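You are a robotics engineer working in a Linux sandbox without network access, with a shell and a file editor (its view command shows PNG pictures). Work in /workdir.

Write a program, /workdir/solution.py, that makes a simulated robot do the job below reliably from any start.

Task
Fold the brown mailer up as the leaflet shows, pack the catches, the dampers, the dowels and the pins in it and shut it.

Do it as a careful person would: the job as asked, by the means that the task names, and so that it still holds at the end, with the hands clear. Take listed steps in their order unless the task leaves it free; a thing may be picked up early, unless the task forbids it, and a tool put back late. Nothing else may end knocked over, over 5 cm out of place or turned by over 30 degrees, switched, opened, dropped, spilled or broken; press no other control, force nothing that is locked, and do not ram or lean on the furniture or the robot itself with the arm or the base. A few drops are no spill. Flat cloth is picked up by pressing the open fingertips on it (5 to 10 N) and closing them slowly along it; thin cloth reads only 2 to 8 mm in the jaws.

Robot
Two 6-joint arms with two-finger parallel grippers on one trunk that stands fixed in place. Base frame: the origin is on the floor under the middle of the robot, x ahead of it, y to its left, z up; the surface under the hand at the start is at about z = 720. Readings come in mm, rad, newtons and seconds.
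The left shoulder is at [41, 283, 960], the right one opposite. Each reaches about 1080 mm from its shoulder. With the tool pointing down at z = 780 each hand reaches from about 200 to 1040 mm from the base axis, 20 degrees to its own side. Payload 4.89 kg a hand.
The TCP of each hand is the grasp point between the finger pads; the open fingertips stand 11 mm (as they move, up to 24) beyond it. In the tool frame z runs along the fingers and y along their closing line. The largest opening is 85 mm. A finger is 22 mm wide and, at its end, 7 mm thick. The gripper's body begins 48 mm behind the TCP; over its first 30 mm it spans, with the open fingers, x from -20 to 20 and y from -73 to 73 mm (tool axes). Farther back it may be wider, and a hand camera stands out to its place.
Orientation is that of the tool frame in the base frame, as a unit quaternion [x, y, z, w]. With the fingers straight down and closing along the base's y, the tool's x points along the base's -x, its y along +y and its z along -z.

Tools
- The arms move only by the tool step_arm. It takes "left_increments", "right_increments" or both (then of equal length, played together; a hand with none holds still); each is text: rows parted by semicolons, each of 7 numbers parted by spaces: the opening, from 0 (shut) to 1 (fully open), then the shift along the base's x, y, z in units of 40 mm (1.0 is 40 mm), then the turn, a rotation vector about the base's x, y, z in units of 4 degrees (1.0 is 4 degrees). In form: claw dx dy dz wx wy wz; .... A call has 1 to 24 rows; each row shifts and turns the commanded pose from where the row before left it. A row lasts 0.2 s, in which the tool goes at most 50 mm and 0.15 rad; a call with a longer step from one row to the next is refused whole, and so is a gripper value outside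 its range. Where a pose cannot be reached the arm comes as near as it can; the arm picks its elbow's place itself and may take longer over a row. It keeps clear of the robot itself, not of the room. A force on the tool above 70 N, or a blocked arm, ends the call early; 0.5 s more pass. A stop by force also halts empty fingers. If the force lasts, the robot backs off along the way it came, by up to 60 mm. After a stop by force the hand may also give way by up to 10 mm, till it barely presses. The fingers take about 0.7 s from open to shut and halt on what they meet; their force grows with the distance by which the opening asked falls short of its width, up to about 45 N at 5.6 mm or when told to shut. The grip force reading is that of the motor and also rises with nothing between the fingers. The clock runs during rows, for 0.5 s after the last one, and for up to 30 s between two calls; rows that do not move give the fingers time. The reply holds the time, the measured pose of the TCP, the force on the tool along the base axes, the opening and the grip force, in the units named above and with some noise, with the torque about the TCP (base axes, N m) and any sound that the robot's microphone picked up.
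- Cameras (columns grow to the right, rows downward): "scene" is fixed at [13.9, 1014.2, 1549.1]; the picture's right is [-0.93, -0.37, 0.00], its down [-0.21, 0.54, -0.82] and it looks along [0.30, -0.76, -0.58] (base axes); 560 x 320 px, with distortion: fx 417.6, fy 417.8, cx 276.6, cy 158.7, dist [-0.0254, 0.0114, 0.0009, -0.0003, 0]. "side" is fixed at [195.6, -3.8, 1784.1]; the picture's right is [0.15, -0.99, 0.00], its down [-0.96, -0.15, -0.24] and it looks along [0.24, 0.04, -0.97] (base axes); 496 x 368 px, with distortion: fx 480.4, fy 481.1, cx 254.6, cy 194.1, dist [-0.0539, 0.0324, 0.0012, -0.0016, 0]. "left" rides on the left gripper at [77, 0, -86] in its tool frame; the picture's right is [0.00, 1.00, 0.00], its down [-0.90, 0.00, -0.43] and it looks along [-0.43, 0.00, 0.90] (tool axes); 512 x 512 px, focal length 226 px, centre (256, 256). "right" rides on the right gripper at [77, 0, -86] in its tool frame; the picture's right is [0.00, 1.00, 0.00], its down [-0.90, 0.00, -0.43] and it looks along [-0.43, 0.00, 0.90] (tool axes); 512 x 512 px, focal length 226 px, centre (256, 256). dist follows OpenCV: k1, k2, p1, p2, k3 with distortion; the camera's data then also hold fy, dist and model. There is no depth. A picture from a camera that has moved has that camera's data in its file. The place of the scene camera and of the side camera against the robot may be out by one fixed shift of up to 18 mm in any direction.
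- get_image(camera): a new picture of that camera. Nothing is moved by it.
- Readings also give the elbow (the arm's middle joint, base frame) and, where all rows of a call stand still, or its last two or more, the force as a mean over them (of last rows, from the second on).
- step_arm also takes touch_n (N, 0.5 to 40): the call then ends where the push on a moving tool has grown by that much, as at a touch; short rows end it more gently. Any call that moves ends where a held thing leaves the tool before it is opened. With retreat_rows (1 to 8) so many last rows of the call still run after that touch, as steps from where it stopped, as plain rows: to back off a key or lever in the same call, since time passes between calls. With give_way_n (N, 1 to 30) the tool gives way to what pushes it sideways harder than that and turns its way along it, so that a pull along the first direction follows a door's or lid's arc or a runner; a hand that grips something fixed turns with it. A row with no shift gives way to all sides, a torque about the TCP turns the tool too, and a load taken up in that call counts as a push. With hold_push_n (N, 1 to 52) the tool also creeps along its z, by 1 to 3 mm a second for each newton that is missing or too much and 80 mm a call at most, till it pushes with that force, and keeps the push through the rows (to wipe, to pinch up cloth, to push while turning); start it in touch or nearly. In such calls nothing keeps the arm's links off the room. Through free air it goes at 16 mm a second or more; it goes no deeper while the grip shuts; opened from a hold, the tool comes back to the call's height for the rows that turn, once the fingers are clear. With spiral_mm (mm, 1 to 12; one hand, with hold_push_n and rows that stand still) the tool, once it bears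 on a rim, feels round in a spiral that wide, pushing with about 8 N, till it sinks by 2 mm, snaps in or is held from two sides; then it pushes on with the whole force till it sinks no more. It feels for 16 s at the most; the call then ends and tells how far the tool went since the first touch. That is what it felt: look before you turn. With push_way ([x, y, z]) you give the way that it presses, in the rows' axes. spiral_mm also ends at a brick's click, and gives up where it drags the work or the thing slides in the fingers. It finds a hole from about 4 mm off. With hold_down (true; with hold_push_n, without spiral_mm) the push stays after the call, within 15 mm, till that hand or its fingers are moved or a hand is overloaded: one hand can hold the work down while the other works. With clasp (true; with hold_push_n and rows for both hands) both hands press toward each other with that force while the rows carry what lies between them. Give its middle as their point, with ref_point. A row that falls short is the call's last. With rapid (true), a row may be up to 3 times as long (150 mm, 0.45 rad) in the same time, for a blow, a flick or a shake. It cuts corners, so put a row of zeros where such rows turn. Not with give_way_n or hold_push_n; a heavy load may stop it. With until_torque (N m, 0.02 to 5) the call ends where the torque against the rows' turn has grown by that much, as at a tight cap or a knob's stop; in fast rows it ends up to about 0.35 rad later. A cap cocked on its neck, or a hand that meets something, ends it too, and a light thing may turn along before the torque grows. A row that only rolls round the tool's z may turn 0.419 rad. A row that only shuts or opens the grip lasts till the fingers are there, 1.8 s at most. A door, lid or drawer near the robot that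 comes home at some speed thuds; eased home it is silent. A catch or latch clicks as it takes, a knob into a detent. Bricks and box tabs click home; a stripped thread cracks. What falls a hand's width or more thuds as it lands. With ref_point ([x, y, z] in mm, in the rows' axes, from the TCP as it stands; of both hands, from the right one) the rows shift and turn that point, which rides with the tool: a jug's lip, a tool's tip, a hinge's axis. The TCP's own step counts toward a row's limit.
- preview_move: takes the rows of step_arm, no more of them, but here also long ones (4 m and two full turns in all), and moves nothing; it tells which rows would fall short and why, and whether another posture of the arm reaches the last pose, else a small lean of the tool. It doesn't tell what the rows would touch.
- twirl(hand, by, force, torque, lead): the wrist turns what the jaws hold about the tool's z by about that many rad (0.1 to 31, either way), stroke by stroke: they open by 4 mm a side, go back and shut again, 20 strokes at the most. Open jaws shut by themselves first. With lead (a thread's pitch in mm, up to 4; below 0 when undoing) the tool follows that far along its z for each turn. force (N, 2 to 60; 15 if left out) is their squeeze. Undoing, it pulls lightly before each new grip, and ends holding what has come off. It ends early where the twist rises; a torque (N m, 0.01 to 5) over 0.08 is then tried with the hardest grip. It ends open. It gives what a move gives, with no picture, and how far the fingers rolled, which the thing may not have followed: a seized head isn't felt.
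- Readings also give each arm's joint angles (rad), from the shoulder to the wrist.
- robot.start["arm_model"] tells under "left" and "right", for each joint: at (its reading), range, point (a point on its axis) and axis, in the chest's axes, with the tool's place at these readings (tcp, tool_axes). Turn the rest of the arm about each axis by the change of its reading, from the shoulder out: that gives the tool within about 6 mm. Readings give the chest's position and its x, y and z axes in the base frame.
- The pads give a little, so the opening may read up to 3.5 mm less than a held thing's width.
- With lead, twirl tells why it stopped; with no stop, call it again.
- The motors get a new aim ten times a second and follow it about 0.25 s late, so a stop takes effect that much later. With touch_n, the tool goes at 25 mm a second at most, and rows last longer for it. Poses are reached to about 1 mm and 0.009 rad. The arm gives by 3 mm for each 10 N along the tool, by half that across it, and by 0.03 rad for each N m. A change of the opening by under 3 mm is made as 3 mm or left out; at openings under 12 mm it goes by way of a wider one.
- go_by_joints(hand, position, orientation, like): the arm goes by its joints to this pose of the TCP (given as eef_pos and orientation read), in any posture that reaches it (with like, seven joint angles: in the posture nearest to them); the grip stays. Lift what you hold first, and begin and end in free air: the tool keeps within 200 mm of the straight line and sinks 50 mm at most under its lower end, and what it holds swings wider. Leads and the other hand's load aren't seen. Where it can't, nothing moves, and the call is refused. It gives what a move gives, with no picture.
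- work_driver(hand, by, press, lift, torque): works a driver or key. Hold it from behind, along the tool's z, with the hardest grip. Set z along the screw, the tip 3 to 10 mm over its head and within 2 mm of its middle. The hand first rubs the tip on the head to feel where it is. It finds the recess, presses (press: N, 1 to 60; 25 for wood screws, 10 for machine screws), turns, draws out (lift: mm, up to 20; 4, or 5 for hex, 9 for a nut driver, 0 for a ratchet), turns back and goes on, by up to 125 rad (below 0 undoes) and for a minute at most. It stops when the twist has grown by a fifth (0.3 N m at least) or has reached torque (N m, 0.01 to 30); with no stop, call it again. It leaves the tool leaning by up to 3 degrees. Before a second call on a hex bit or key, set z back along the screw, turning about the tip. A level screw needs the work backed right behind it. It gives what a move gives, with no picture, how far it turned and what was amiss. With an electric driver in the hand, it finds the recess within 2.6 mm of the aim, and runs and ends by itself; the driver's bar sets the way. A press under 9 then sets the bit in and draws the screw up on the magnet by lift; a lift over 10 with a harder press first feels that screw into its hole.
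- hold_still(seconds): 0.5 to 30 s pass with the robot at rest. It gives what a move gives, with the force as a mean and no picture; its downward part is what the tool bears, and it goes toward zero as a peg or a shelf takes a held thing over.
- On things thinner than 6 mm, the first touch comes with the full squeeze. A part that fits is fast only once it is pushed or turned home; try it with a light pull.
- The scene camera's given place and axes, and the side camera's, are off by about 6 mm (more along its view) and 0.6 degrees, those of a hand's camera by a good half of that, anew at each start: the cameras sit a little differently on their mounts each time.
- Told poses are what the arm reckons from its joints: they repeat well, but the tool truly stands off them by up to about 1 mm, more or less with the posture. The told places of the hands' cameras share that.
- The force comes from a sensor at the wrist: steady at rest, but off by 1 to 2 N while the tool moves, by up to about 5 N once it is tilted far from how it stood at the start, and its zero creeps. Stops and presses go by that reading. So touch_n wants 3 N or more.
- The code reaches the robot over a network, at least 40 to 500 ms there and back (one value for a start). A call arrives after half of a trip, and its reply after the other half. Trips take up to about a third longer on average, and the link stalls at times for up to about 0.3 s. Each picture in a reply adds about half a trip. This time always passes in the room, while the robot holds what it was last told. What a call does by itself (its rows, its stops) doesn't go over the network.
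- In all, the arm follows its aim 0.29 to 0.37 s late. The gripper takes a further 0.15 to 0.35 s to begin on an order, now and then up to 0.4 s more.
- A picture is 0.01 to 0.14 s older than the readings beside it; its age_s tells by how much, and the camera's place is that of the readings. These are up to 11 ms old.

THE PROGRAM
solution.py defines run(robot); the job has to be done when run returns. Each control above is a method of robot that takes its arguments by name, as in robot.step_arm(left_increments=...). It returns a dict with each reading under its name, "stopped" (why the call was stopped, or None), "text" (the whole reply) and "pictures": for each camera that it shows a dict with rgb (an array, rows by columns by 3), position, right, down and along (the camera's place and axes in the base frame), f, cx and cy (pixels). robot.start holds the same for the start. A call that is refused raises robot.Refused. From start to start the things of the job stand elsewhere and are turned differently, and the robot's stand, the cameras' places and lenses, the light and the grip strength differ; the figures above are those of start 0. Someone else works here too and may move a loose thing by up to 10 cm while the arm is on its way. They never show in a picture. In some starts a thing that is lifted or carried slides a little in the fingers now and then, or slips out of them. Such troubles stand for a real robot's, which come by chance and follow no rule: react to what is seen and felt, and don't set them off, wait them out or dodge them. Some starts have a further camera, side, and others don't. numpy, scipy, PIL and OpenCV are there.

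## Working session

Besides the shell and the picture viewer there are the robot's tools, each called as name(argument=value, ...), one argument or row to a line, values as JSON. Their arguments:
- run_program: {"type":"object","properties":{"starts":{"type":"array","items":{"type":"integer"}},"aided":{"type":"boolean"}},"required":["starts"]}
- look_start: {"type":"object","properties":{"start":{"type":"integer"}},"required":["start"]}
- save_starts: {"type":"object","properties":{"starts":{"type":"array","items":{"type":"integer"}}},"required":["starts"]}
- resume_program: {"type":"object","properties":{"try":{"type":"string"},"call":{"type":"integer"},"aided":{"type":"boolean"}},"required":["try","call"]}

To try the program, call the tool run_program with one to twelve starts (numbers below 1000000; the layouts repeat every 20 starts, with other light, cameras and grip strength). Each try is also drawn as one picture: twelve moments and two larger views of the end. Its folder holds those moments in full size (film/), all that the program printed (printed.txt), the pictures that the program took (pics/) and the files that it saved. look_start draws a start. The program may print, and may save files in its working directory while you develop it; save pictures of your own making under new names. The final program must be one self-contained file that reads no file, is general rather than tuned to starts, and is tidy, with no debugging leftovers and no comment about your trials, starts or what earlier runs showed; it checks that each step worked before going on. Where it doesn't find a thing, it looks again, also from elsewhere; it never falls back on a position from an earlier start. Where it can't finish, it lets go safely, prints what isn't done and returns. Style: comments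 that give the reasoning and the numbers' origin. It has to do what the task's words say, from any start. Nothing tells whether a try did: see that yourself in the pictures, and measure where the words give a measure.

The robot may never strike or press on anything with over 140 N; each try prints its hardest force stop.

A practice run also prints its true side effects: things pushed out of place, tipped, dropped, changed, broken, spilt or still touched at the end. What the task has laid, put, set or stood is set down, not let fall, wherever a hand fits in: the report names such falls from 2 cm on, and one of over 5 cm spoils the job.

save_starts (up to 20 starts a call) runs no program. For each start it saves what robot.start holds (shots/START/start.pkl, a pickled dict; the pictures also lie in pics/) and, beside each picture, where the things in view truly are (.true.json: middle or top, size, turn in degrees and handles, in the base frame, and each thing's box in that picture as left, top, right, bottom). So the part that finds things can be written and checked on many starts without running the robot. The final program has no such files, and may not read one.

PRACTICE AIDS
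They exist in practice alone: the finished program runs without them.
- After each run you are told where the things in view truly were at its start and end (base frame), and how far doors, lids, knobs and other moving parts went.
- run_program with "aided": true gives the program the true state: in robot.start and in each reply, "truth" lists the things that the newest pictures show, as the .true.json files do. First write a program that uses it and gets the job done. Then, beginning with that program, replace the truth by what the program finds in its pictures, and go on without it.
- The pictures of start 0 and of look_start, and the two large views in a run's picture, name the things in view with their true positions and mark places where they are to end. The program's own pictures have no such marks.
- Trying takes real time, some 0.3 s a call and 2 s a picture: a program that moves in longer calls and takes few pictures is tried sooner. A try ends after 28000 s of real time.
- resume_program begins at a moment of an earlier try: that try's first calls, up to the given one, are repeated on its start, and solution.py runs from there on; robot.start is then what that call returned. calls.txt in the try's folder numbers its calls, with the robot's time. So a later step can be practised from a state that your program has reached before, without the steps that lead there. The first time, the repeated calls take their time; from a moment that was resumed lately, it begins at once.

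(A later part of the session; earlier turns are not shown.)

```bash
cd /workdir; cat src/c_lay.py; cat src/e_main.py
```

```text
# ---------------------------------------------------------------- the scene, and laying the blank ready

HULL = flat(cv2.convexHull(np.vstack(MAILER.outlines(dict(x=0, y=0, yaw=0)))[:, :2].astype('f4'))[:, 0])
HUB = vec(0, 45, 0)           # the middle of the smallest circle round the blank
WALL = 58                     # the height of the finished walls
PLACE = dict(x=8, y=8, yaw=4)


def distances(places, outlines):
    """How far each place lies outside the nearest of these outlines."""
    outlines = [outline[:, :2].astype('f4') for outline in outlines]
    return vec(*(min(-cv2.pointPolygonTest(outline, (x, y), True) for outline in outlines) for x, y in places))


class Scene:
    """What is known of the table, the mailer and the cartons."""

    def __init__(self, robot):
        self.rig = Rig(robot)
        self.left, self.right = self.hands = self.rig.hands
        self.cartons = make_cartons()
        self.state = self.table = self.bench = self.stand = self.holder = None

    @property
    def box(self): return Frame.of(self.state)

    @property
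    def stands(self): return bool(self.state) and self.state.get('back', 0) > 50

    @staticmethod
    def rise(hand, speed=220):
        """Go straight up, over everything: the upright lid is 215 high, and the leaflet 265."""
        hand.point = vec(*END)
        return hand.by(BASE, (0, 0, max(0, 290 - hand.aim(BASE)[2])), speed=speed)

    def overlook(self, x, y, turn, lean=0, z=320):
        """Pictures from high above, with the cameras turned outward by this much."""
        for hand in self.hands:
            self.rise(hand).to(BASE, (x, -hand.side * y, z), 180 + hand.side * turn, (0, -hand.side * lean), 85, END, 220).wait()
        self.rig.run()
        return self.rig.shoot()

    def survey(self):
        """Find everything. The blank also serves to calibrate the cameras, seen with them turned three ways."""
        shots = []
        for x, y in ((0, 0), (-60, 90), (70, -40)):
            shots += self.overlook(450 + x, 220 + y, 0) + self.overlook(560 + x, 190 + y, -90, 20, 300)
            shots += self.overlook(640 + x, 220 + y, 90)
            state = search_mailer(shots[-6:], dict(x=540, y=0, yaw=0), 260, 180)
            self.state, tally = fit(MAILER, state, PLACE, shots, [s.card for s in shots], (12, 7, 4, 3, 3), calibrate=1)
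            self.table = Table(shots)
            missing = [c.name for c in self.cartons if not c.find(shots, self.table.places(6))]
            missing += ['mailer'] * (agreement(tally) < .7) + ['leaflet'] * (not self.table.found)
            trace(self, 'survey', tally, shots); print(self.left.mount, self.right.mount, self.table.front, self.table.left, self.table.right, vec(*self.table.dbg[1].values()), missing)  #D
            if not missing:
                return self.choose_bench()
        raise Snag('cannot find the ' + ', '.join(missing))

    def choose_bench(self):
        """The blank is folded between the arms, lid away from the robot, its front edge 25 mm onto the table.

        Low, leaning hands clear the chest from x = 275 on (the floor's middle at 384), and easily from 470 on."""
        nearest = max(self.table.front + 134, 384)

        def cost(place):
            x, y = place
            gap = self.table.gap(Frame(x, y, -90).out(HULL)).min()
            return 5 * max(0, 16 - gap) + .1 * abs(y) + .3 * abs(x - max(nearest, 470))

        x, y = min(lattice(nearest, nearest + 50, -80, 80, 5), key=cost)
        # With its walls up the mailer needs less room, and then stands as near to the easy distance as the table allows.
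        self.bench, self.stand = Frame(x, y, -90), Frame(max(self.table.front + 85, 470), 0, -90)
        print('bench', x, y, self.table.gap(self.bench.out(HULL)).min())  #D

    def review(self):
        """Find the flat blank and the cartons anew: any of them may have been moved."""
        shots = []
        for x, y, turn in ((190, 250, 90), (130, 220, 0), (330, 330, 90)):
            shots += self.overlook(max(self.table.front + x, 450), y, turn)
            state = search_mailer(shots, self.state, 140, 60)
            state, tally = fit(MAILER, state, PLACE, shots, [s.card for s in shots])
            missing = [c.name for c in self.cartons if not c.find(shots, self.table.places(6))]
            trace(self, 'review', tally, shots, state)  #D
            if agreement(tally) > .7:
                self.state = state
                if not missing:
                    return
        raise Snag('cannot find the ' + ', '.join(missing or ['mailer']))

    # ------------------------------------------------------------ cartons

    def hand_for(self, place): return self.left if place[1] > self.bench.origin[1] else self.right

    @staticmethod
    def hand_balls(frame, lean, place):
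        """Middles and radii that cover the open hand at a carton, leaning toward its camera."""
        R = frame.R @ attitude(-90, 0, -lean)
        return [np.array(part) for part in zip(*balls(sum(hand_rods(85), []), frame.out(place) - 16 * R[:, 2], R))]

    def clears_mailer(self, hand_balls):
        """The standing mailer counts as two blocks: the tray, and the lid with its wings and some room behind."""
        middles, radii = hand_balls
        points = self.box.into(middles)
        return not self.stands or all(
            (np.linalg.norm(points - np.clip(points, low, high), axis=1) > radii).all()
            for low, high in (((-102, -58, 0), (102, 58, 60)), ((-137, 48, 55), (137, 90, 220))))

    def fits(self, hand, frame, lean, place=(0, 0, 8)):
        """Can the open hand stand at a carton like this, clear of the leaflet, the mailer and the robot itself?"""
        middles, radii = hand_balls = self.hand_balls(frame, lean, place)
        return (hand.can_reach(frame.out(place), frame.R @ attitude(-90, 0, -lean))
                and (self.table.gap(middles) > radii).all() and self.clears_mailer(hand_balls))

    @staticmethod
    def grip_frame(carton):
        """The carton's frame, turned so that a hand with spin -90 has its camera on the robot's side."""
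        return Frame(carton.state['x'], carton.state['y'], 180 + carton.state['yaw'] % 180)

    def base_at(self, carton):
        """What a carton at its place would lie on: the table, the mailer's floor or the top of a side wall."""
        x, y, _ = np.abs(self.box.into(carton.frame.origin))
        return 0 if not self.stands or x > 104 or y > 56 else BOARD if x < 85 else WALL

    def hover(self, carton):
        """Bring a hand's camera straight above a carton, where its coloured sides don't show."""
        frame, box = self.grip_frame(carton), self.box
        # The camera stands 77 mm beside the tool's axis and 110 mm back, so a lean of 15 degrees moves it by 30.
        if self.base_at(carton):
            hand = min(self.hands, key=lambda hand: math.hypot(*hand.aim(box)[:2]))
            place = box.into(frame.origin)[0] - hand.side * 77, -30, 130
            return self.travel(hand, box, place, -90 + 90 * hand.side, (0, 0), 0).settle()
        hand = self.hand_for(frame.origin)
        views = [(y, z, lean) for z in (130, 250)
                 for y, lean in ((77, 0), (47, -15), (17, -30), (107, 15), (30, 0), (30, 15), (0, 25), (-30, 15))]
        y, z, lean = next(((y, z, lean) for y, z, lean in views if self.fits(hand, frame, lean, (0, y, z))), views[-1])
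        return self.travel(hand, frame, (0, y, z), -90, (0, -lean), 85).settle()

    def spot(self, carton):
        """Look at a carton, and from farther off if it has gone, till it is seen lying where it was thought to be."""
        def seen(shots, places, base=0):
            return not base and carton.find(shots, places) or carton.find_by_colour(shots, places, self.state, base)

        places = self.table.places(5)
        places = places[self.table.gap(flat(places) + BASE.origin) > 0]
        for _ in range(5):
            before, base, hand = carton.frame.origin, self.base_at(carton), self.hover(carton)
            if not seen(self.rig.shoot(hand), places[np.linalg.norm(places - before[:2], axis=1) < 160], base):
                x = max(self.table.front + 150, 450)
                need(any(seen(self.overlook(x, y, turn), places) for y, turn in ((300, 90), (330, 0), (180, 0))),
                     'cannot find the ' + carton.name)
            elif math.dist(before, carton.frame.origin) < 20 and base == self.base_at(carton):
                trace_carton(self, carton)  #D
                return hand
            trace_carton(self, carton, 'rough')  #D
        raise Snag('the %s will not lie still' % carton.name)

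    def travel(self, hand, frame, place, spin, lean, w, point=END):
        """Go to a place; over everything, unless it is near."""
        hand.point = vec(*END)
        here, there = hand.aim(BASE), BASE.into(frame.out(place))
        if math.dist(here[:2], there[:2]) > 130:
            self.rise(hand)
            R = frame.R @ attitude(spin, *lean)
            top = next((z for z in range(290, 150, -20) if hand.can_reach(frame.out((*place[:2], z)), R)), 150)
            hand.to(frame, (*place[:2], top), spin, lean, w, speed=220)
        return hand.to(frame, place, spin, lean, w, point)

    def take(self, hand, carton, lean):
        """Grip a carton by its ends, and lift it over the others. Wherever it could meet something, the hand feels its way."""
        frame, z = self.grip_frame(carton), carton.grip
        above, w = (max(z + 20, WALL + 12), carton.span + 10) if carton.base else (z + 20, min(carton.span + 20, 85))
        hand.to(frame, (0, 0, above + 32), -90, (0, -lean), w, (0, 0, reach(carton.span)))
        hand.to(frame, (0, 0, above), speed=80).settle()
        hand.to(frame, (0, 0, z), speed=15).wait().run(touch_n=8)
        if hand.at(frame)[2] < z + 2:
            # 6 mm short of the width gives the full squeeze.
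            hand.wait(5, carton.span - 7).run()
            print('grip', carton.name, hand.width, self.rig.last[hand.name + '_grasp_force'])  #D
            if self.holds(hand, carton):
                hand.to(frame, (0, 0, z + 28), speed=60)
                return True
            hand.wait(4, w).settle()
        hand.to(frame, (0, 0, above + 72))
        return False

    @staticmethod
    def holds(hand, carton): return abs(hand.width - carton.span) < 3.6

    def carry(self, hand, carton):
        """Run the path with a carton in the hand, and tell whether it is still there. A lost one is expected below."""
        try:
            hand.wait().run(carrying=True)
        except Snag:
            if self.holds(hand, carton) and 'left the tool' not in str(self.rig.last['stopped']):
                raise
        carton.state = Frame(*hand.at(BASE)[:2], hand.angles[0] + 90).state
        if self.holds(hand, carton):
            return True
        hand.by(BASE, (0, 0, 70)).run()
        return False

    def keep_free(self, path):
        """Outlines that the blank sweeps on its way, and those in which the hands work low or round the upright lid."""
        outlines = [frame.out(HULL) for frame in path]
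        # The blank goes 74 mm toward the robot while its back wall is folded.
        outlines += [self.bench.out(HULL), self.bench.out(HULL - (0, 74, 0)), self.stand.out(HULL)]
        return outlines + [self.stand.out(flat(rectangle(-340, 340, -70, 40))),
                           self.stand.out(flat([(-255, 0), (255, 0), (255, 110), (190, 175), (-190, 175), (-255, 110)]))]

    def in_the_way(self, carton, outlines):
        frame = self.grip_frame(carton)
        # No carton reaches farther than 40 mm from its middle.
        return (distances([frame.origin[:2]], outlines)[0] < 50
                or not self.fits(self.hand_for(frame.origin), frame, 15))

    def park(self, carton, outlines):
        """Set a carton down on the nearest free place from which it can be packed."""
        hand = self.spot(carton)
        start = self.grip_frame(carton)
        lean = next((lean for lean in (0, 15, -15, -30) if self.fits(hand, start, lean)), 0)
        places = self.table.places(20, 75)
        for other in self.cartons:
            if other is not carton:
                places = places[np.linalg.norm(places - other.frame.origin[:2], axis=1) > 110]
        places = sorted(places[distances(places, outlines) > 65], key=lambda place: math.dist(place, start.origin[:2]))
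        goals = (Frame(x, y, -90) for x, y in places if self.hand_for((x, y)) is hand)
        goal = next((goal for goal in goals if self.table.gap(np.linspace(start.origin, goal.origin, 9)[2:]).min() > 70
                     and all(self.fits(hand, goal, angle) for angle in (lean, 20))), None)
        need(goal, 'no free place for the ' + carton.name)
        print('park', carton.name, start.origin[:2], goal.origin[:2], lean)  #D
        if self.take(hand, carton, lean) and self.carry(hand.to(goal, (0, 0, 36), -90, (0, -lean)), carton):
            hand.to(goal, (0, 0, 18), speed=40).run(carrying=True)
            hand.to(goal, (0, 0, 7.5), speed=10).wait().run(touch_n=6)
            hand.wait(4, min(carton.length + 16, 85)).settle().by(BASE, (0, 0, 80))

    # ------------------------------------------------------------ sliding the blank

    def plan_slide(self):
        """Frames that take the blank to the bench, drawn toward the robot wherever the leaflet is in the way."""
        start, goal = self.box, self.bench
        turn, shift = wrap(goal.yaw - start.yaw), goal.out(HUB) - start.out(HUB)
        n = math.ceil(max(abs(turn) / 3, np.linalg.norm(shift) / 10))
        gap = min(14, *(self.table.gap(frame.out(HULL)).min() - 1 for frame in (start, goal)))

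        def frame(k, pull):
            yaw = start.yaw + turn * k / n
            return Frame(*(start.out(HUB) + shift * k / n - turn_z(yaw) @ HUB)[:2] - (pull, 0), yaw)

        pulls = [next(pull for pull in range(0, 400, 2) if self.table.gap(frame(k, pull).out(HULL)).min() >= gap)
                 for k in range(n + 1)]
        return [frame(k, pull) for k, pull in enumerate(pulls)]

    @staticmethod
    def nook(hand, cage, play, z=0):
        """The arguments of Hand.to that stand one finger in the corner between an ear and a side; the hands take opposite
        corners. A finger's sloping back would ride up on the board, so its pad faces the side, and a lean lifts the other."""
        (u, v), spin, w = -hand.side * vec(*cage[:2]), cage[2], 50
        place = u * (144.5 + 11 + play), v * (55.5 + BALL + play), BALL + z
        return place, spin, (0, 8 * v), w, (0, -v * cos(spin) * (w / 2 + BALL), reach(w) - BALL)

    def stroke(self, path, cage):
        """The part of the path that the hands can do in this cage, uncrossed and with the wrists within 135 degrees."""
        spin = (cage[2] + path[0].yaw) % 360 - 180
        for k, frame in enumerate(path):
            nooks = [self.nook(hand, cage, 7) for hand in self.hands]
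            left, right = tips = [frame.out(nook[0]) for nook in nooks]
            if (left[1] - right[1] < 110 or abs(spin + frame.yaw - path[0].yaw) > 135 or not all(
                    hand.can_reach(tip, frame.R @ attitude(cage[2], *nook[2])) for hand, tip, nook in zip(self.hands, tips, nooks))):
                return path[:k]
        return path

    def slide(self, path):
        """Cage the blank between two fingertips, with play so that it isn't squeezed, and move it along."""
        # Of equally good cages, the one whose pads push in the sense of the turn is best.
        cage = max(((u, v, spin) for u in (1, -1) for v in (1, -1) for spin in (0, 180)),
                   key=lambda cage: (len(self.stroke(path, cage)), -cage[0] * cage[1] * (path[-1].yaw - path[0].yaw)))
        path = self.stroke(path, cage)
        print('stroke', cage, len(path), path and vec(*path[-1].origin[:2], path[-1].yaw))  #D
        need(len(path) > 1, 'cannot get at the blank')

        def both(frame, play, heights, **how):
            for hand, z in zip(self.hands, heights):
                hand.to(frame, *self.nook(hand, cage, play, z), **how)

        start = path[0]
        for hand in self.hands:
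            self.travel(hand, start, *self.nook(hand, cage, 7, 70)).wait()
        self.rig.run()
        shots = self.rig.shoot()
        state, tally = fit(MAILER, self.state, PLACE, shots, [s.card for s in shots], calibrate=.3)
        trace(self, 'cage', tally, shots, state)  #D
        if agreement(tally) < .6 or math.dist(Frame.of(state).origin, start.origin) > 8:
            return
        # Feel for the table, unless the finger is beyond its edge: a tip that is 2 mm too high would pass over the board.
        start = Frame.of(state)
        for z, speed in ((20, 80), (5, 25), (-2, 5)):
            both(start, 7, (z, z), speed=speed)
        self.left.wait(), self.right.rest()
        heights = [max(hand.at(start)[2] - BALL, -.5) for hand in self.hands]
        print('table', vec(*heights)); self.left.tare(); self.right.tare()  #D
        if max(heights) < 2:
            both(start, 7, heights, steps=1)
            both(start, 1.5, heights, steps=2)
            for before, frame in zip(path, path[1:]):
                both(frame, 1.5, heights, steps=math.ceil(math.dist(before.origin, frame.origin) / 14))
            self.left.wait(); self.right.rest(); rep(self.left, frame); rep(self.right, frame)  #D
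            both(path[-1], 6, heights, steps=3)
            self.state.update(path[-1].state)
        for hand in self.hands:
            hand.by(BASE, (0, 0, 40), speed=80)
        self.rig.run()

    def lay_out(self):
        """Bring the blank to the bench, and first the cartons out of its way."""
        for _ in range(12):
            ready = math.dist(self.box.origin, self.bench.origin) < 8 and abs(wrap(self.box.yaw + 90)) < 4
            path = [self.box] if ready else self.plan_slide()
            outlines = self.keep_free(path)
            blocking = [carton for carton in self.cartons if self.in_the_way(carton, outlines)]
            if ready and not blocking:
                return
            # The farthest goes first, and so leaves the nearer places to the others.
            for carton in sorted(blocking, key=lambda carton: -abs(carton.state['y'])):
                self.park(carton, outlines)
            if not blocking:
                self.slide(path)
            self.review()
        raise Snag('the blank does not come to its place')


def succeeds(robot, name, *actions):
    try:
        for action in actions:
            action()
    except (Snag, robot.Refused) as snag:
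        print('%s: %s' % (name, snag))
        print('SNAG'); JOB[0].rig.shoot(); robot.get_image(camera='scene'); peek(JOB[0], 'snag')  #D
        return False
    except Exception: print(traceback.format_exc()[-700:]); raise  #D
    return True


def run(robot):
    robot = Spy(robot)  #D
    job = Job(robot)
    left, right = job.hands
    steps = [('finding the things', job.survey),
             ('laying the blank ready', job.lay_out),
             ('raising the back and front walls', job.fold_back),
             ('folding the left ears', partial(job.fold_ears, left)),
             ('folding the right ears', partial(job.fold_ears, right)),
             ('raising the right side', partial(job.raise_side, right)),
             ('raising the left side', partial(job.raise_side, left)),
             ('locking the right side', partial(job.lock_side, right)),
             ('locking the left side', partial(job.lock_side, left)),
             *[('packing the ' + carton.name, partial(job.pack, carton)) for carton in job.cartons],
             ('folding the wings and the flap', job.fold_lid),
             ('shutting the lid', job.shut)]
    first = restore(job); JOB.append(job)  #D
    for k, (name, step) in enumerate(steps):
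        if k < first: continue  #D
        checkpoint(job, k, name)  #D
        if k >= STOP: return  #D
        if not (succeeds(robot, name, step) or any(succeeds(robot, name, job.recover, step) for _ in range(RETRIES))):
            succeeds(robot, 'letting go', job.release)
            print('Not done: ' + ', '.join(name for name, _ in steps[k:]))
            return
    print('The mailer is folded, packed and shut.')
```

```bash
cd /workdir; sed -n 1,260p src/d_fold.py
```

```text
# ---------------------------------------------------------------- folding, packing and shutting

HINGE = vec(54, BOARD / 2)    # (y, z) of the back wall's crease
LID_HINGE = vec(54, 56.6)     # the lid's crease, once the back wall stands
SKIN = BALL + BOARD / 2       # from the middle of a fingertip to the middle of the board that it touches
PUSH = 45                     # the x at which the lid is pushed: near the hand that holds, or the mailer would turn
GRIP = 25                     # the x at which the front wall is taken: clear of its thumb notch
HOLD = 35                     # the same where the other hand works inside the mailer, and needs room


def front_edge(back, front=0):
    """The front wall's edge while the back wall lies flat and the two creases stand at these angles."""
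    return vec(GRIP, *(HINGE + polar(108, 180 - back) + polar(55, 180 - back - front)))


class Job(Scene):
    """The steps of the leaflet. Each is written for the right side, and mirrored by the hand's side s."""

    def angle(self, *name): return self.state.get(name if name[1:] else name[0], 0)
    def locked(self, s): return self.angle('inner', s) == 90

    def look(self, folded=(), hands=None):
        """Find the mailer anew with the free hands. folded gives the angles expected of creases that have been worked."""
        hands = hands or [hand for hand in self.hands if hand is not self.holder]
        for hand in hands:
            # The camera then stands over the mailer's middle line, and sees past the ears of both walls.
            hand.to(self.box, (hand.side * 200, 77, 190), -90, (hand.side * 30, 0), 0, END).wait()
        self.rig.run()
        shots = self.rig.shoot(*hands)
        cards = [shot.card for shot in shots]
        state = expected = {**self.state, **dict(folded)}
        slack = {**PLACE, **{name: 4 for name in MAILER.panels if name != 'floor' and state.get(name) != 90}}
        for _ in range(2):
            state = fit(MAILER, state, slack, shots, cards, (12, 6))[0]
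            for name in dict(folded):
                state[name] = scan_fold(shots, state, name, range(0, 126, 5))
            state, tally = fit(MAILER, state, slack, shots, cards, (7, 4, 3), .3 * (len(hands) - 1))
            trace(self, 'look', tally, shots, state)  #D
            if agreement(tally) > .6:
                self.state = state
                return shots
            state = search_mailer(shots, expected, 140, 50)
        raise Snag('the mailer is not where and as it should be')

    def press(self, hand, place, spin, lean, newtons):
        """Bear down on a place with the shut fingers. The arm gives by 1 mm for 3 N along the tool, or 6 N across."""
        box, place = self.box, vec(*place)
        hand.to(box, place + (0, 0, 20), spin, lean, 0, TIP).wait(3).run().tare()
        hand.to(box, place + (0, 0, 9), speed=25).to(box, place + (0, 0, 2), speed=6).rest()
        for _ in range(5):
            x, y, z = hand.force(box)
            if abs(z - newtons) < 3 and math.hypot(x, y) < 2.5:
                break
            hand.by(box, (x / 6, y / 6, (z - newtons) / 3) if z > 2 else (0, 0, -4), speed=6).rest()
        rep(hand, box, 'press')  #D
        need(hand.force(box)[2] > newtons / 2 and hand.at(box)[2] > place[2] - 2, 'found nothing to press on')

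    def pinched(self, hand, what):
        if hand.width > 1.5 * BOARD:
            hand.wait(4).run()                                # the fingers may have begun late
        rep(hand, self.box, what)  #D
        need(BOARD - 1.2 < hand.width < 2 * BOARD - .5, 'did not get hold of the ' + what)

    # ------------------------------------------------------------ the back and front walls

    def lift_front(self):
        """Nothing gets under flat board. So one hand pins the back wall, and a pad of the other lifts the front edge
        by friction, far enough to leave the crease between them bent."""
        box, hand, w = self.box, self.right, 60
        self.left.to(box, (GRIP - 10, 72, 80), 180, (-30, 0), 0, TIP)
        hand.to(box, (GRIP, -117, 80), 0, (0, -4), w, (0, w / 2 + BALL, reach(w) - BALL)).run()
        self.press(self.left, (GRIP - 10, 72, BOARD), 180, (-30, 0), 20)
        hand.to(box, (GRIP, -117, 9)).wait(3).run().tare()
        hand.to(box, (GRIP, -117, 1.8), speed=5).rest()
        z = hand.at(box)[2] - 1
        rep(hand, box, 'table')  #D
        for y in np.arange(-114, -102, .7):
            if hand.to(box, (GRIP, y, z), speed=5).rest().force(box)[1] < -7:
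                break
        rep(hand, box, 'edge')  #D
        # The push grows to about 14 N as the crease stiffens, and the pad leans back to stay under the edge.
        for back in np.interp(np.arange(1, 31), range(0, 31, 6), (0, 2, 6, 12, 18, 25)):
            inward = y + 109 + np.interp(back, (2, 20), (0, 5))
            place = front_edge(back, min(.45 * back, 9)) + (0, *polar(inward, -1.2 * back)) + (0, 0, z - .5)
            hand.to(box, place, lean=(0, -np.interp(back, (.5, 6), (4, 34))), speed=12, rate=15)
        hand.rest()
        rep(hand, box, 'lifted')  #D
        need(hand.force(box)[1] < -4, 'the front edge slipped off the finger')
        hand.to(box, (GRIP, -130, 30), speed=40)

    def fold_back(self):
        """Fold the back wall's crease upside down: wall and lid stay on the table, and the floor is turned over them."""
        if self.stands:
            return
        self.lay_out()
        self.lift_front()
        box, hand, w = self.box, self.right, 50
        hand.to(box, (GRIP, -122, 14), 0, (0, -34), w, (0, w / 2, reach(w) - 12), 60)
        for back in range(4, 56, 3):
            hand.to(box, front_edge(back, 3), speed=50)
        # The fingers go 63 mm in, past the front wall onto the floor, so that the front crease is held flat.
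        hand.to(box, front_edge(55), lean=(0, -35), point=(0, (w - BOARD) / 2, 24 - 63), speed=40)
        hand.to(box, front_edge(55), w=14, point=(0, (14 - BOARD) / 2, 24 - 63), steps=4).wait()
        hand.to(box, front_edge(55), w=0, point=(0, 0, 24 - 63), steps=2).wait(4).run()
        self.pinched(hand, 'floor')
        self.left.by(box, (0, 0, 12), speed=30).by(box, (-80, 40, 40)).to(box, (-300, 0, 200), -90, (0, 0)).run()
        # 135 degrees is as far as it goes, for the ears then meet the sides. The hand needs room from the leaflet for that.
        hand.to(box, (GRIP, 54, 1), lean=(0, 0), point=(0, 0, 124)).to(box, (GRIP, -20, 1), speed=60)
        hand.to(box, (GRIP, -20, .5), lean=(0, 45), rate=25).rest()
        self.pinched(hand, 'floor')
        hand.to(box, (GRIP, -20, 1.5), lean=(0, 0)).to(box, (GRIP, 54, 1.5), speed=60)
        # Take hold of the front wall alone, and lay the floor down by it: the back wall and the lid rise.
        hand.wait(3, 16).settle().to(box, (GRIP, 54, 109.5), point=(0, 0, 44), speed=60).wait(5, 0).run()
        self.pinched(hand, 'front wall')
        for back in range(85, -1, -5):
            lean = 0, np.interp(back, (0, 50, 90), (-10, -40, 0))
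            hand.to(box, (GRIP, *(HINGE + polar(108, 180 - back))), lean=lean, speed=60)
        stand = self.stand
        hand.to(stand, (GRIP, -54, 2), 0, (0, 0), speed=60).to(stand, (GRIP, -54, .5), lean=(0, 45), rate=25).wait()
        hand.to(stand, (GRIP, -54, .5), lean=(0, 0)).rest()
        self.pinched(hand, 'front wall')
        self.holder = hand
        self.state.update(stand.state, front=90)
        self.look({'back': 65})
        need(self.stands, 'the back wall does not stand')

    def pinch_front(self, hand):
        """Hold the mailer by its front wall, upright and pressed lightly on the table."""
        box, s = self.box, hand.side
        hand.to(box, (s * HOLD, -62, 95), -90 + 90 * s, (s * 15, 0), 44, END).settle()
        hand.to(box, (s * HOLD, -59, 22), speed=60).to(box, (s * HOLD, -54, 22), w=0, steps=5).wait()
        hand.by(box, (0, 0, -.7)).rest()
        self.pinched(hand, 'front wall')
        self.holder, self.state['front'] = hand, 90

    def hold_front(self, hand):
        """Make this hand the holder, and bring the mailer back to its stand if it has wandered."""
        if self.holder is hand:
            return
        if self.holder:
            self.let_go()
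        self.pinch_front(hand)
        s, stand = hand.side, self.stand
        if math.dist(self.box.origin, stand.origin) > 15 or abs(wrap(self.box.yaw - stand.yaw)) > 4:
            hand.to(stand, (s * HOLD, -54, 21.5), -90 + 90 * s, (s * 15, 0), speed=50, rate=15).rest()
            self.state.update(stand.state)
            self.look()

    def let_go(self, next_holder=None):
        hand, self.holder = self.holder, next_holder
        hand.point = vec(*END)
        hand.wait(4, 36).settle().by(self.box, (hand.side * 15, -5, 80)).to(self.box, (hand.side * 220, -20, 200), -90, (0, 0)).run()
        self.look({'front': 88 if self.locked(1) else 68})

    # ------------------------------------------------------------ the ears and the sides

    def fold_ears(self, hand):
        """Wipe both ears of one side round to 165 degrees with the shut fingers, so that they stay square.

        An ear that stood out farther would overhang the side and bear it down. With a lean of 50 degrees the hand's
        upper knuckle passes 20 mm outside the lid's wing."""
        s = hand.side
        for t, name in ((-1, 'front ear'), (1, 'back ear')):
            if self.angle(name, s) < 55:
                self.hold_front(hand.other)
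                box, wall = self.box, 90 if t < 0 else self.angle('back')
                hand.to(box, (s * 210, t * 90, 70), -90, (s * 50, 0), 0, KNOB).settle().to(box, (s * 133, t * 88, 24))
                for a in np.linspace(-10, 165, 19):
                    u, v = polar(34, a) + polar(14, a - 90)
                    hand.to(box, (s * (95 + u), t * (54 + (20 * cos(wall) - v) / sin(wall)), 24), speed=40)
                hand.wait().to(box, (s * 72, t * 8, 30), speed=80).to(box, (s * 100, t * 8, 85), speed=100)
                hand.to(box, (s * 200, t * 8, 85))
        self.look({('front ear', s): 88, ('back ear', s): 88})
        need(min(self.angle('front ear', s), self.angle('back ear', s)) >= 55, 'an ear is not folded in')

    def raise_side(self, hand):
        """The holder lifts the front edge, while the back edge stays down. That lets a finger under a side, to push it up."""
        s, holder = hand.side, hand.other
        if self.angle('outer', s) > 31:
            return
        self.hold_front(holder)
        box, y = self.box, -34
        hand.to(box, (s * 245, y, 50), -90, (s * 45, 0), 0, KNOB).settle().to(box, (s * 235, y, 13), speed=60).run()
        # 42 mm leave 30 under the side, for a finger that is 22 high. The wall tilts along, to spare its crease,
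        # and the mailer comes forward, to keep the sinking lid off the leaflet.
        crease, lift, tilt = vec(0, -54, 0), vec(0, -8, 42), vec(-10, 0, 0)
        holder.by(box, lift, speed=50).swing(box, crease + lift, tilt).rest()
        peek(self, 'rock'); rep(holder, box)  #D
        hand.to(box, (s * 198, y, 15), speed=60).run()
        holder.swing(box, crease + lift, -tilt).by(box, -lift, speed=50)
        hand.wait(3)
        for a in range(15, 96, 5):
            x, z = (98, BOARD / 2) + polar(92, a) + polar(11.3, a - 90)
            hand.to(box, (s * x, y, z), speed=50)
        hand.wait().to(box, (s * 200, y, 110), speed=80).run()
        self.look({('outer', s): 40})
        need(self.angle('outer', s) > 31, 'a side wall has not risen')

    def hold_lid(self, hand):
        """Take the sagging lid by its flap and bring it upright, and the back wall with it."""
        box, s, x = self.box, hand.side, hand.side * 50
        y, z = box.into(MAILER.outlines(self.state)[list(MAILER.panels).index('flap')][4])[1:] - HINGE
        sag = math.degrees(math.atan2(z, y))
        print('sag', sag)  #D

        def on_lid(r, a): return (x, *(HINGE + polar(r, a)))

        hand.to(box, (s * 200, 60, 260), -90 + 90 * s, (0, 10), 60, END).to(box, on_lid(235, sag), lean=(0, 15)).settle()
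        hand.to(box, on_lid(180, sag), speed=80).to(box, on_lid(175, 75), speed=60)
        hand.to(box, on_lid(150, 75), w=30, steps=4).to(box, on_lid(150, 75), w=0, steps=4).wait(3)
        hand.swing(box, (0, *HINGE), (15, 0, 0)).rest().tare().by(box, (0, 0, -4), speed=6).rest()
        self.pinched(hand, 'lid')
        self.state.update(back=89, lid=0, flap=0)

    def span(self, hand, inner, outer, steps):
        """Put the ends of the two pads at these places."""
        s, jaw = hand.side, vec(*outer) - inner
        w, skew = np.linalg.norm(jaw), math.degrees(math.atan2(-jaw[1], jaw[0]))
        lean = polar(math.degrees(math.asin(-jaw[2] / w)), -skew) * (s, 1)
        return hand.to(self.box, (inner + jaw / 2) * (s, 1, 1), -90 - s * skew, lean, w, (0, 0, reach(w)), steps=steps)

    def roll_side(self, hand, lid_hand=None):
        """One finger pushes the side up and its inner wall over the ears; the other then backs the outer wall.

        The ears pass under the wall's top only if the front and the back wall both are upright. On the first side
        the other hand has to hold the back, so the jaws stand skew and the outer pad pushes the front corner home."""
        s, box = hand.side, self.box
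        need(self.angle('outer', s) > 28, 'the side has sunk')
        y, jaw = -10, vec(56, 0, -16)
        inner, w = vec(228, y, 110), np.linalg.norm(jaw)
        hand.to(box, (inner + jaw / 2) * (s, 1, 1), -90, (s * 16, 0), w, (0, 0, reach(w))).settle()
        self.span(hand, vec(228, y, 26), (228, y, 26) + jaw, 5)
        for a in range(24, 91, 3):
            if a > 45:
                # By the top of the arc the outer finger is well clear of the front wall, which leans out by 25 mm, or the side.
                y, jaw = (y - 17 / 15, jaw + vec(-45, -65, -20) / 15) if lid_hand else (y, jaw + vec(14, 0, -10) / 15)
            x, z = (98, BOARD / 2) + polar(114, a) + (np.interp(a, (30, 90), (14, 19)), np.interp(a, (30, 90), (-18, -26)))
            self.span(hand, vec(x, y, z), (x, y, z) + jaw, 2 if a == 24 else 1)
        for a in range(95, 136 if lid_hand else 171, 5):
            x, z = (95, 56.6) + polar(np.interp(a, (90, 135, 170), (33, 30, 37)), a) + polar(np.interp(a, (90, 135, 170), (19, 12, 5)), a - 90)
            inner = vec(x, y, z)
            self.span(hand, inner, inner + jaw, 1)
        hand.wait()
        if lid_hand:
            self.span(hand, inner + (0, 19, 0), (91, -56, 46), 10).rest()
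            self.span(hand, vec(70, 0, 66), (92.4, -57, 44), 8).rest()
            self.span(hand, vec(64, -4, 42), (92.6, -57.5, 40), 6).rest()
            peek(self, 'deeper'); rep(hand, box)  #D
            # The outer pad, 22 mm wide, rolls round the corner till the jaws are square to the wall.
            for skew, along, z in ((50, -5, 32), (40, 1, 30), (30, 7, 30), (15, 13, 30), (0, 19, 30)):
                out = polar(1, -skew)
                outer = (99.35, -55) + polar(along, 90 - skew) - (.5 + max(0, along - 11) * sin(skew) / cos(skew)) * out
                inner = outer - out * (outer[0] + 11 * sin(skew) - 74) / cos(skew)
                self.span(hand, vec(*inner, z), (*outer, z), 4)
            y = -36
        else:
            self.span(hand, inner, (99, y, 49), 5).wait(4)
            self.span(hand, vec(64, y, 42), (99, y, 40), 6).rest()
```

```bash
cd /workdir; sed -n 260,510p src/d_fold.py
```

```text
            self.span(hand, vec(64, y, 42), (99, y, 40), 6).rest()
            rep(hand, box, 'deeper')  #D
            self.span(hand, vec(74, y, 30), (99, y, 30), 4)
        # The tabs drag on the floor for the last 20 degrees, so the inner wall is pushed home by its lower edge.
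        for inner, outer, z, steps in ((65, 100, 12, 5), (65, 100, 6, 3), (80, 99.5, 6, 6), (91.5, 98, 6, 6)):
            self.span(hand, vec(inner, y, z), (outer, y, z), steps).wait(2 * (z == 6))
        hand.wait(5, 0).run()
        rep(hand, box, 'clamp'); peek(self, 'clamp')  #D
        need(7 < hand.width < 12.5, 'the inner wall has not come down')

    def press_top(self, hand, x, y):
        """Press on a rolled wall with about 20 N, to make its tabs click into their slots. The hand leans off the lid."""
        box, x = self.box, hand.side * x
        hand.to(box, (x, y, 72), -90, (0, -8 if y < 0 else -20), 0, END).wait(3).settle().tare()
        hand.to(box, (x, y, 61), speed=20).to(box, (x, y, 51), speed=5).rest()
        rep(hand, box, 'top')  #D
        hand.by(box, (0, 0, 25), speed=60).run()

    def lock_side(self, hand):
        s, other = hand.side, hand.other
        if self.locked(s):
            return
        self.raise_side(hand)
        clicks = self.rig.clicks
        if self.locked(-s):
            self.hold_front(other)
            self.roll_side(hand)
        else:
            self.hold_front(hand)
            self.hold_lid(other)
            self.let_go(other)
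            self.roll_side(hand, other)
            self.holder = None
            other.wait(4, 40).settle().by(self.box, (0, 0, 75)).to(self.box, (-s * 120, -62, 230), lean=(-s * 15, 0))
            self.pinch_front(other)
        hand.point = vec(*END)
        hand.wait(6, 14).wait(2, 24).settle().by(self.box, (0, 0, 66))
        # The tabs click 8 degrees short of square, and the wall is only 9 mm thick: a second press, a little aside, seats it.
        for k, (x, y) in enumerate(((93, -10), (95, 5), (93.5, 22), (93.5, -28))):
            if k < 2 or self.rig.clicks < clicks + 2:
                self.press_top(hand, x, y)
                peek(self, 'top')  #D
        hand.to(self.box, (s * 200, -10, 130))
        need(self.rig.clicks >= clicks + 2, 'the tabs have not clicked home')
        self.state.update({(name, s): 90 for name in ('outer', 'top', 'inner', 'front ear', 'back ear')})
        self.look({'back': 88})

    # ------------------------------------------------------------ the cartons

    def put_in(self, hand, carton):
        """The cartons lie in one layer, two by two. Open fingers don't fit between them and the walls, so each is let go
        with the fingertips just over its neighbours, 8 mm above the floor."""
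        box, (x, y) = self.box, carton.slot
        u, v, z = hand.aim(box)
        if not carton.base:
            # Low over the table, and round the wings, which reach out to 133.
            s = math.copysign(1, u)
            if v > 0:
                hand.to(box, (s * max(abs(u), 235), v, z)).to(box, (s * 230, 0, z), -90, (0, -15))
            if v > 0 or abs(u) > 165:
                hand.to(box, (s * 165, -15, z), -90, (0, -15))
        hand.by(box, (0, 0, WALL + 20 - z), speed=100).to(box, (x, y - 6, WALL + 20), -90, (0, -15), speed=235)
        if fault(self, hand, carton): return  #D
        need(self.carry(hand.to(box, (x, y, 50), speed=60), carton), 'lost the ' + carton.name)
        hand.to(box, (x, y, 19.5), speed=20).wait().run(touch_n=6)
        rep(hand, box, 'put')  #D
        hand.wait(4, carton.length + 4).settle().by(box, (0, -20, 80))

    def lay_flat(self, hand, carton):
        """Set a carton that stands on an end or a side down beside the mailer, tilted so far that it settles flat."""
        box, x, z = self.box, hand.side * 230, WALL + carton.height
        hand.by(box, (0, 0, z - hand.aim(box)[2]), speed=100).to(box, (x, 0, z), -90, (0, -15))
        need(self.carry(hand.to(box, (x, 0, 70), lean=(0, 45)).to(box, (x, 0, 50), speed=60), carton), 'lost the ' + carton.name)
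        hand.to(box, (x, 0, 16), speed=20).wait().run(touch_n=4)
        hand.wait(4, min(carton.span + 20, 85)).settle().by(box, (0, 0, 80))

    def topple(self, hand, carton):
        """Stroke inward over a side wall. That lays down a carton that stands or leans there: a tall one is pushed,
        and one that is level with the wall is dragged by its top, 18 mm till it tips."""
        box, (x, y, _) = self.box, self.box.into(carton.frame.origin)
        s, y, z = math.copysign(1, x), np.clip(y, -36, 24), np.clip(carton.top, 54, WALL + 1)
        hand.to(box, (s * 135, y, 130), -90, (0, -15), 0, END).settle().to(box, (s * 135, y, WALL + 6), speed=80).run()
        hand.to(box, (s * 83, y, WALL + 6), speed=25).to(box, (s * 82, y, z + 1.5), speed=6).to(box, (s * 50, y, z - 1), speed=15)
        hand.to(box, (s * 35, y, 44), speed=15).wait().run(touch_n=25).by(box, (0, 0, 80))

    def make_room(self, hand, carton):
        """Shift the mailer away from a carton that has come to lie too near it for the hand."""
        shift = -math.copysign(80, self.box.into(carton.frame.origin)[0])
        self.rise(hand).run()
        self.stand = Frame(*self.box.out((shift, 0, 0))[:2], -90)
        self.hold_front(hand.other)
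        self.let_go()

    def seated(self, carton):
        """Does it lie flat in its slot? 9 mm off, it would come under a wing or the flap."""
        off = self.box.into(carton.frame.origin)[:2] - carton.slot
        return carton.height == carton.HEIGHT and np.abs(off).max() < 9 and abs(sin(carton.frame.yaw - self.box.yaw)) < .25

    def pack(self, carton):
        """Bring a carton to its slot, from wherever and however it lies, and see it there."""
        if self.holder:
            self.let_go()
        taken = False
        for _ in range(6):
            hand = self.spot(carton)
            # One that has fallen in is set down anew. If the fingers can't get at it, it may stay, as long as it lies low.
            if carton.base == BOARD and (taken and self.seated(carton) or carton.tries > 1 and carton.top < 45):
                if carton.name in NEW: print(self.box.into(SEEN[carton.name]['centre']) - (*carton.slot, 0), SEEN[carton.name]['tilt'])  #D
                hand.to(self.box, (hand.side * 230, -30, 190), -90, speed=220, rate=40)
                return
            approach = (self.hand_balls(self.grip_frame(carton), 15, (0, 0, carton.grip + z)) for z in (0, 52))
            if not carton.base and not all(map(self.clears_mailer, approach)):
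                self.make_room(hand, carton)
                continue
            carton.tries += carton.base == BOARD
            self.look(hands=[hand.other])
            taken = self.take(hand, carton, 15)
            if taken:
                (self.put_in if carton.height == carton.HEIGHT else self.lay_flat)(hand, carton)
            elif carton.base:
                self.topple(hand, carton)
        raise Snag('the %s do not come to their place' % carton.name)

    # ------------------------------------------------------------ the lid

    def fold_wing(self, hand, gap):
        """The front finger wipes the wing round, and the jaws then clamp it back against the lid, to this gap."""
        box, s, w, z = self.box, hand.side, 40, 112
        hand.to(box, (s * 200, 100, 190), -90 + 90 * s, (s * 55, 0), w, (0, 0, reach(w))).settle().to(box, (s * 120, 95, z))
        for a in range(-10, 101, 10):
            x, y = (87, 54 + w / 2 + BALL) + polar(30, -a) + polar(10, 90 - a)
            hand.to(box, (s * x, y, z), speed=40)
        hand.wait().to(box, (s * 58, 49, z), speed=40).wait().to(box, (s * 58, 42.5, z), w=26, steps=3).wait()
        hand.to(box, (s * 58, 54 + BOARD / 2 - max(gap, BOARD) / 2, z), w=gap, steps=5).wait(4).run()
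        rep(hand, box, 'wing')  #D

    def fold_lid(self):
        """The wings are folded to stand square. The flap gets less: its spring against the front wall keeps the lid shut."""
        left, right = self.hands
        self.look({'lid': self.angle('lid')})
        box = self.box
        # The flap is folded second, so if it is bent the right wing is too, and then needs no hold on the lid.
        straight = self.angle('flap') < 20
        if straight:
            up = polar(1, self.angle('back') + self.angle('lid'))
            left.to(box, (-120, 40, 260), 180, (-15, 0), 50, END).to(box, (-40, *(LID_HINGE + 195 * up))).settle()
            left.to(box, (-10, *(LID_HINGE + 130 * up)), speed=80).to(box, (-10, 54, 148), speed=60)
            left.wait(6, 0).by(box, (0, 0, -1.5)).rest()
            self.pinched(left, 'lid')
        self.fold_wing(right, 0)
        if straight:
            left.wait(4, 40).settle().by(box, (-25, 0, 95)).run()
        right.by(box, (0, 0, -1.5))
        left.to(box, (0, 85, 250), 180, (-15, 0), 0, TIP).settle().to(box, (0, 70, 197), speed=80)
        for a in range(0, 113, 8):
            left.to(box, (0, *((54, 161.2) + polar(36, 90 + a) + polar(SKIN, a))), speed=30)
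        left.wait().to(box, (0, 10, 240), speed=80).to(box, (-200, 60, 250))
        self.fold_wing(left, 10)
        for hand in self.hands:
            hand.wait(4, 24)
        self.rig.run()
        for hand in self.hands:
            hand.wait()
        self.rig.run()
        for hand in self.hands:
            hand.resync().by(box, (hand.side * 82, 0, 57), speed=80)
        self.look({('wing', -1): 95, ('wing', 1): 100, 'flap': 55})
        need(min(self.angle('wing', -1), self.angle('wing', 1)) > 84 and self.angle('flap') > 35, 'the wings or the flap stand out')

    def straddle(self, hand, slope, flap, away=0, **how):
        """Fingertips on the lid and on the flap, 30 mm to either side of their crease, or that far away from there."""
        crease = LID_HINGE + polar(104.6, 180 - slope)
        a = crease + polar(30, -slope) + polar(SKIN, 90 - slope)
        b = crease + polar(30, 180 - slope + flap) + polar(SKIN, 90 - slope + flap)
        w, lean = np.linalg.norm(a - b) - 2 * BALL, slope - flap / 2
        middle = (a + b) / 2 + polar(away, 90 - lean)
        return hand.to(self.box, (PUSH, *middle), 180, (0, lean), w, (0, 0, reach(w) - BALL), **how)

    def shut(self):
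        """One hand holds the mailer down. The other lowers the lid, with the flap bent to 113 degrees, at which its edge
        passes 8 mm behind the front wall."""
        box, hand = self.box, self.left
        slope = min(90, 180 - self.angle('back') - self.angle('lid'))

        def push_lid(slope, lean, above=0, **how):
            place = LID_HINGE + polar(74.6, 180 - slope) + polar(SKIN, 90 - slope) + polar(above, 90 - lean)
            return hand.to(box, (PUSH, *place), 180, (0, lean), point=(0, hand.w / 2 + BALL, reach(hand.w) - BALL), **how)

        self.right.to(box, (200, -30, 150), -90, (40, 0), 0, TIP)
        hand.to(box, (-150, 40, 230), 180, (0, 10), 80, END)
        self.press(self.right, (94.5, -30, WALL), -90, (40, 0), 18)
        lean = min(25, slope)
        push_lid(slope + 3, lean, 190 - 1.2 * slope).settle()
        push_lid(slope + 3, lean, 15, speed=80)
        if slope > 28:
            # The far finger first draws the lid forward, for at the upright lid a straddling hand would be out of reach.
            for slope in np.linspace(slope, min(slope, 56), 12):
                push_lid(slope, lean, speed=40)
            self.straddle(hand, slope, 45, steps=6).wait()
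            self.straddle(hand, slope, 70, steps=3).wait()
            self.straddle(hand, slope - 2, 92, steps=4).wait(3)
            self.straddle(hand, slope - 4, 113, steps=4).wait(4).run()
            peek(self, 'bent'); rep(hand, box)  #D
            need(hand.width < hand.w + 2.5, 'the flap does not bend')
            for slope in np.linspace(slope - 6, 22, 10):
                self.straddle(hand, slope, 113, steps=1 if slope > 40 else 2)
            hand.rest()
            peek(self, 'in'); rep(hand, box)  #D
            need(hand.at(box)[2] - hand.aim(box)[2] < 3.5, 'the flap has not entered')
        # From here the finger on the lid pushes alone.
        for slope in np.linspace(slope - 1, 0, 8):
            push_lid(slope, 0, speed=20, rate=25)
        hand.wait().by(box, (0, 0, -3), speed=5).rest()
        rep(hand, box, 'shut')  #D
        hand.by(box, (0, 0, 60), speed=40).run()
        self.right.by(box, (0, 0, 10), speed=30).by(box, (60, 0, 60))
        shots = self.look({'flap': 89, 'lid': 89})
        if self.angle('lid') > 70:
            self.state['lid'] = lid_angle(shots, self.state)
        print('lid', self.angle('lid'))  #D
        need(self.angle('lid') > 87, 'the lid does not stay shut')

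    # ------------------------------------------------------------ after a snag

    def release(self):
        """Let go of whatever is held, and draw both hands straight up. A carton is set down first."""
        self.holder = None
        for hand in self.hands:
            hand.path, hand.point = [], vec(*END)
        for hand in self.hands:
            hand.resync()
            if hand.width > 45 and self.rig.last[hand.name + '_grasp_force'] > 12:
                hand.by(BASE, (0, 0, min(0, 4 - hand.aim(BASE)[2])), speed=20).wait().run(touch_n=6)
            hand.wait(5, min(hand.width + 16, 85) if hand.width > 1 else 0).settle()
            self.rise(hand, 80).run()

    def recover(self):
        """Clear the hands, and see how things stand."""
        self.release()
        if self.stands:
            self.look({'front': 88 if self.locked(1) else 68,
                       **{name: angle for name, angle in self.state.items() if name in MAILER.panels and 20 < angle != 90}})
        elif self.bench:
            self.review()
```

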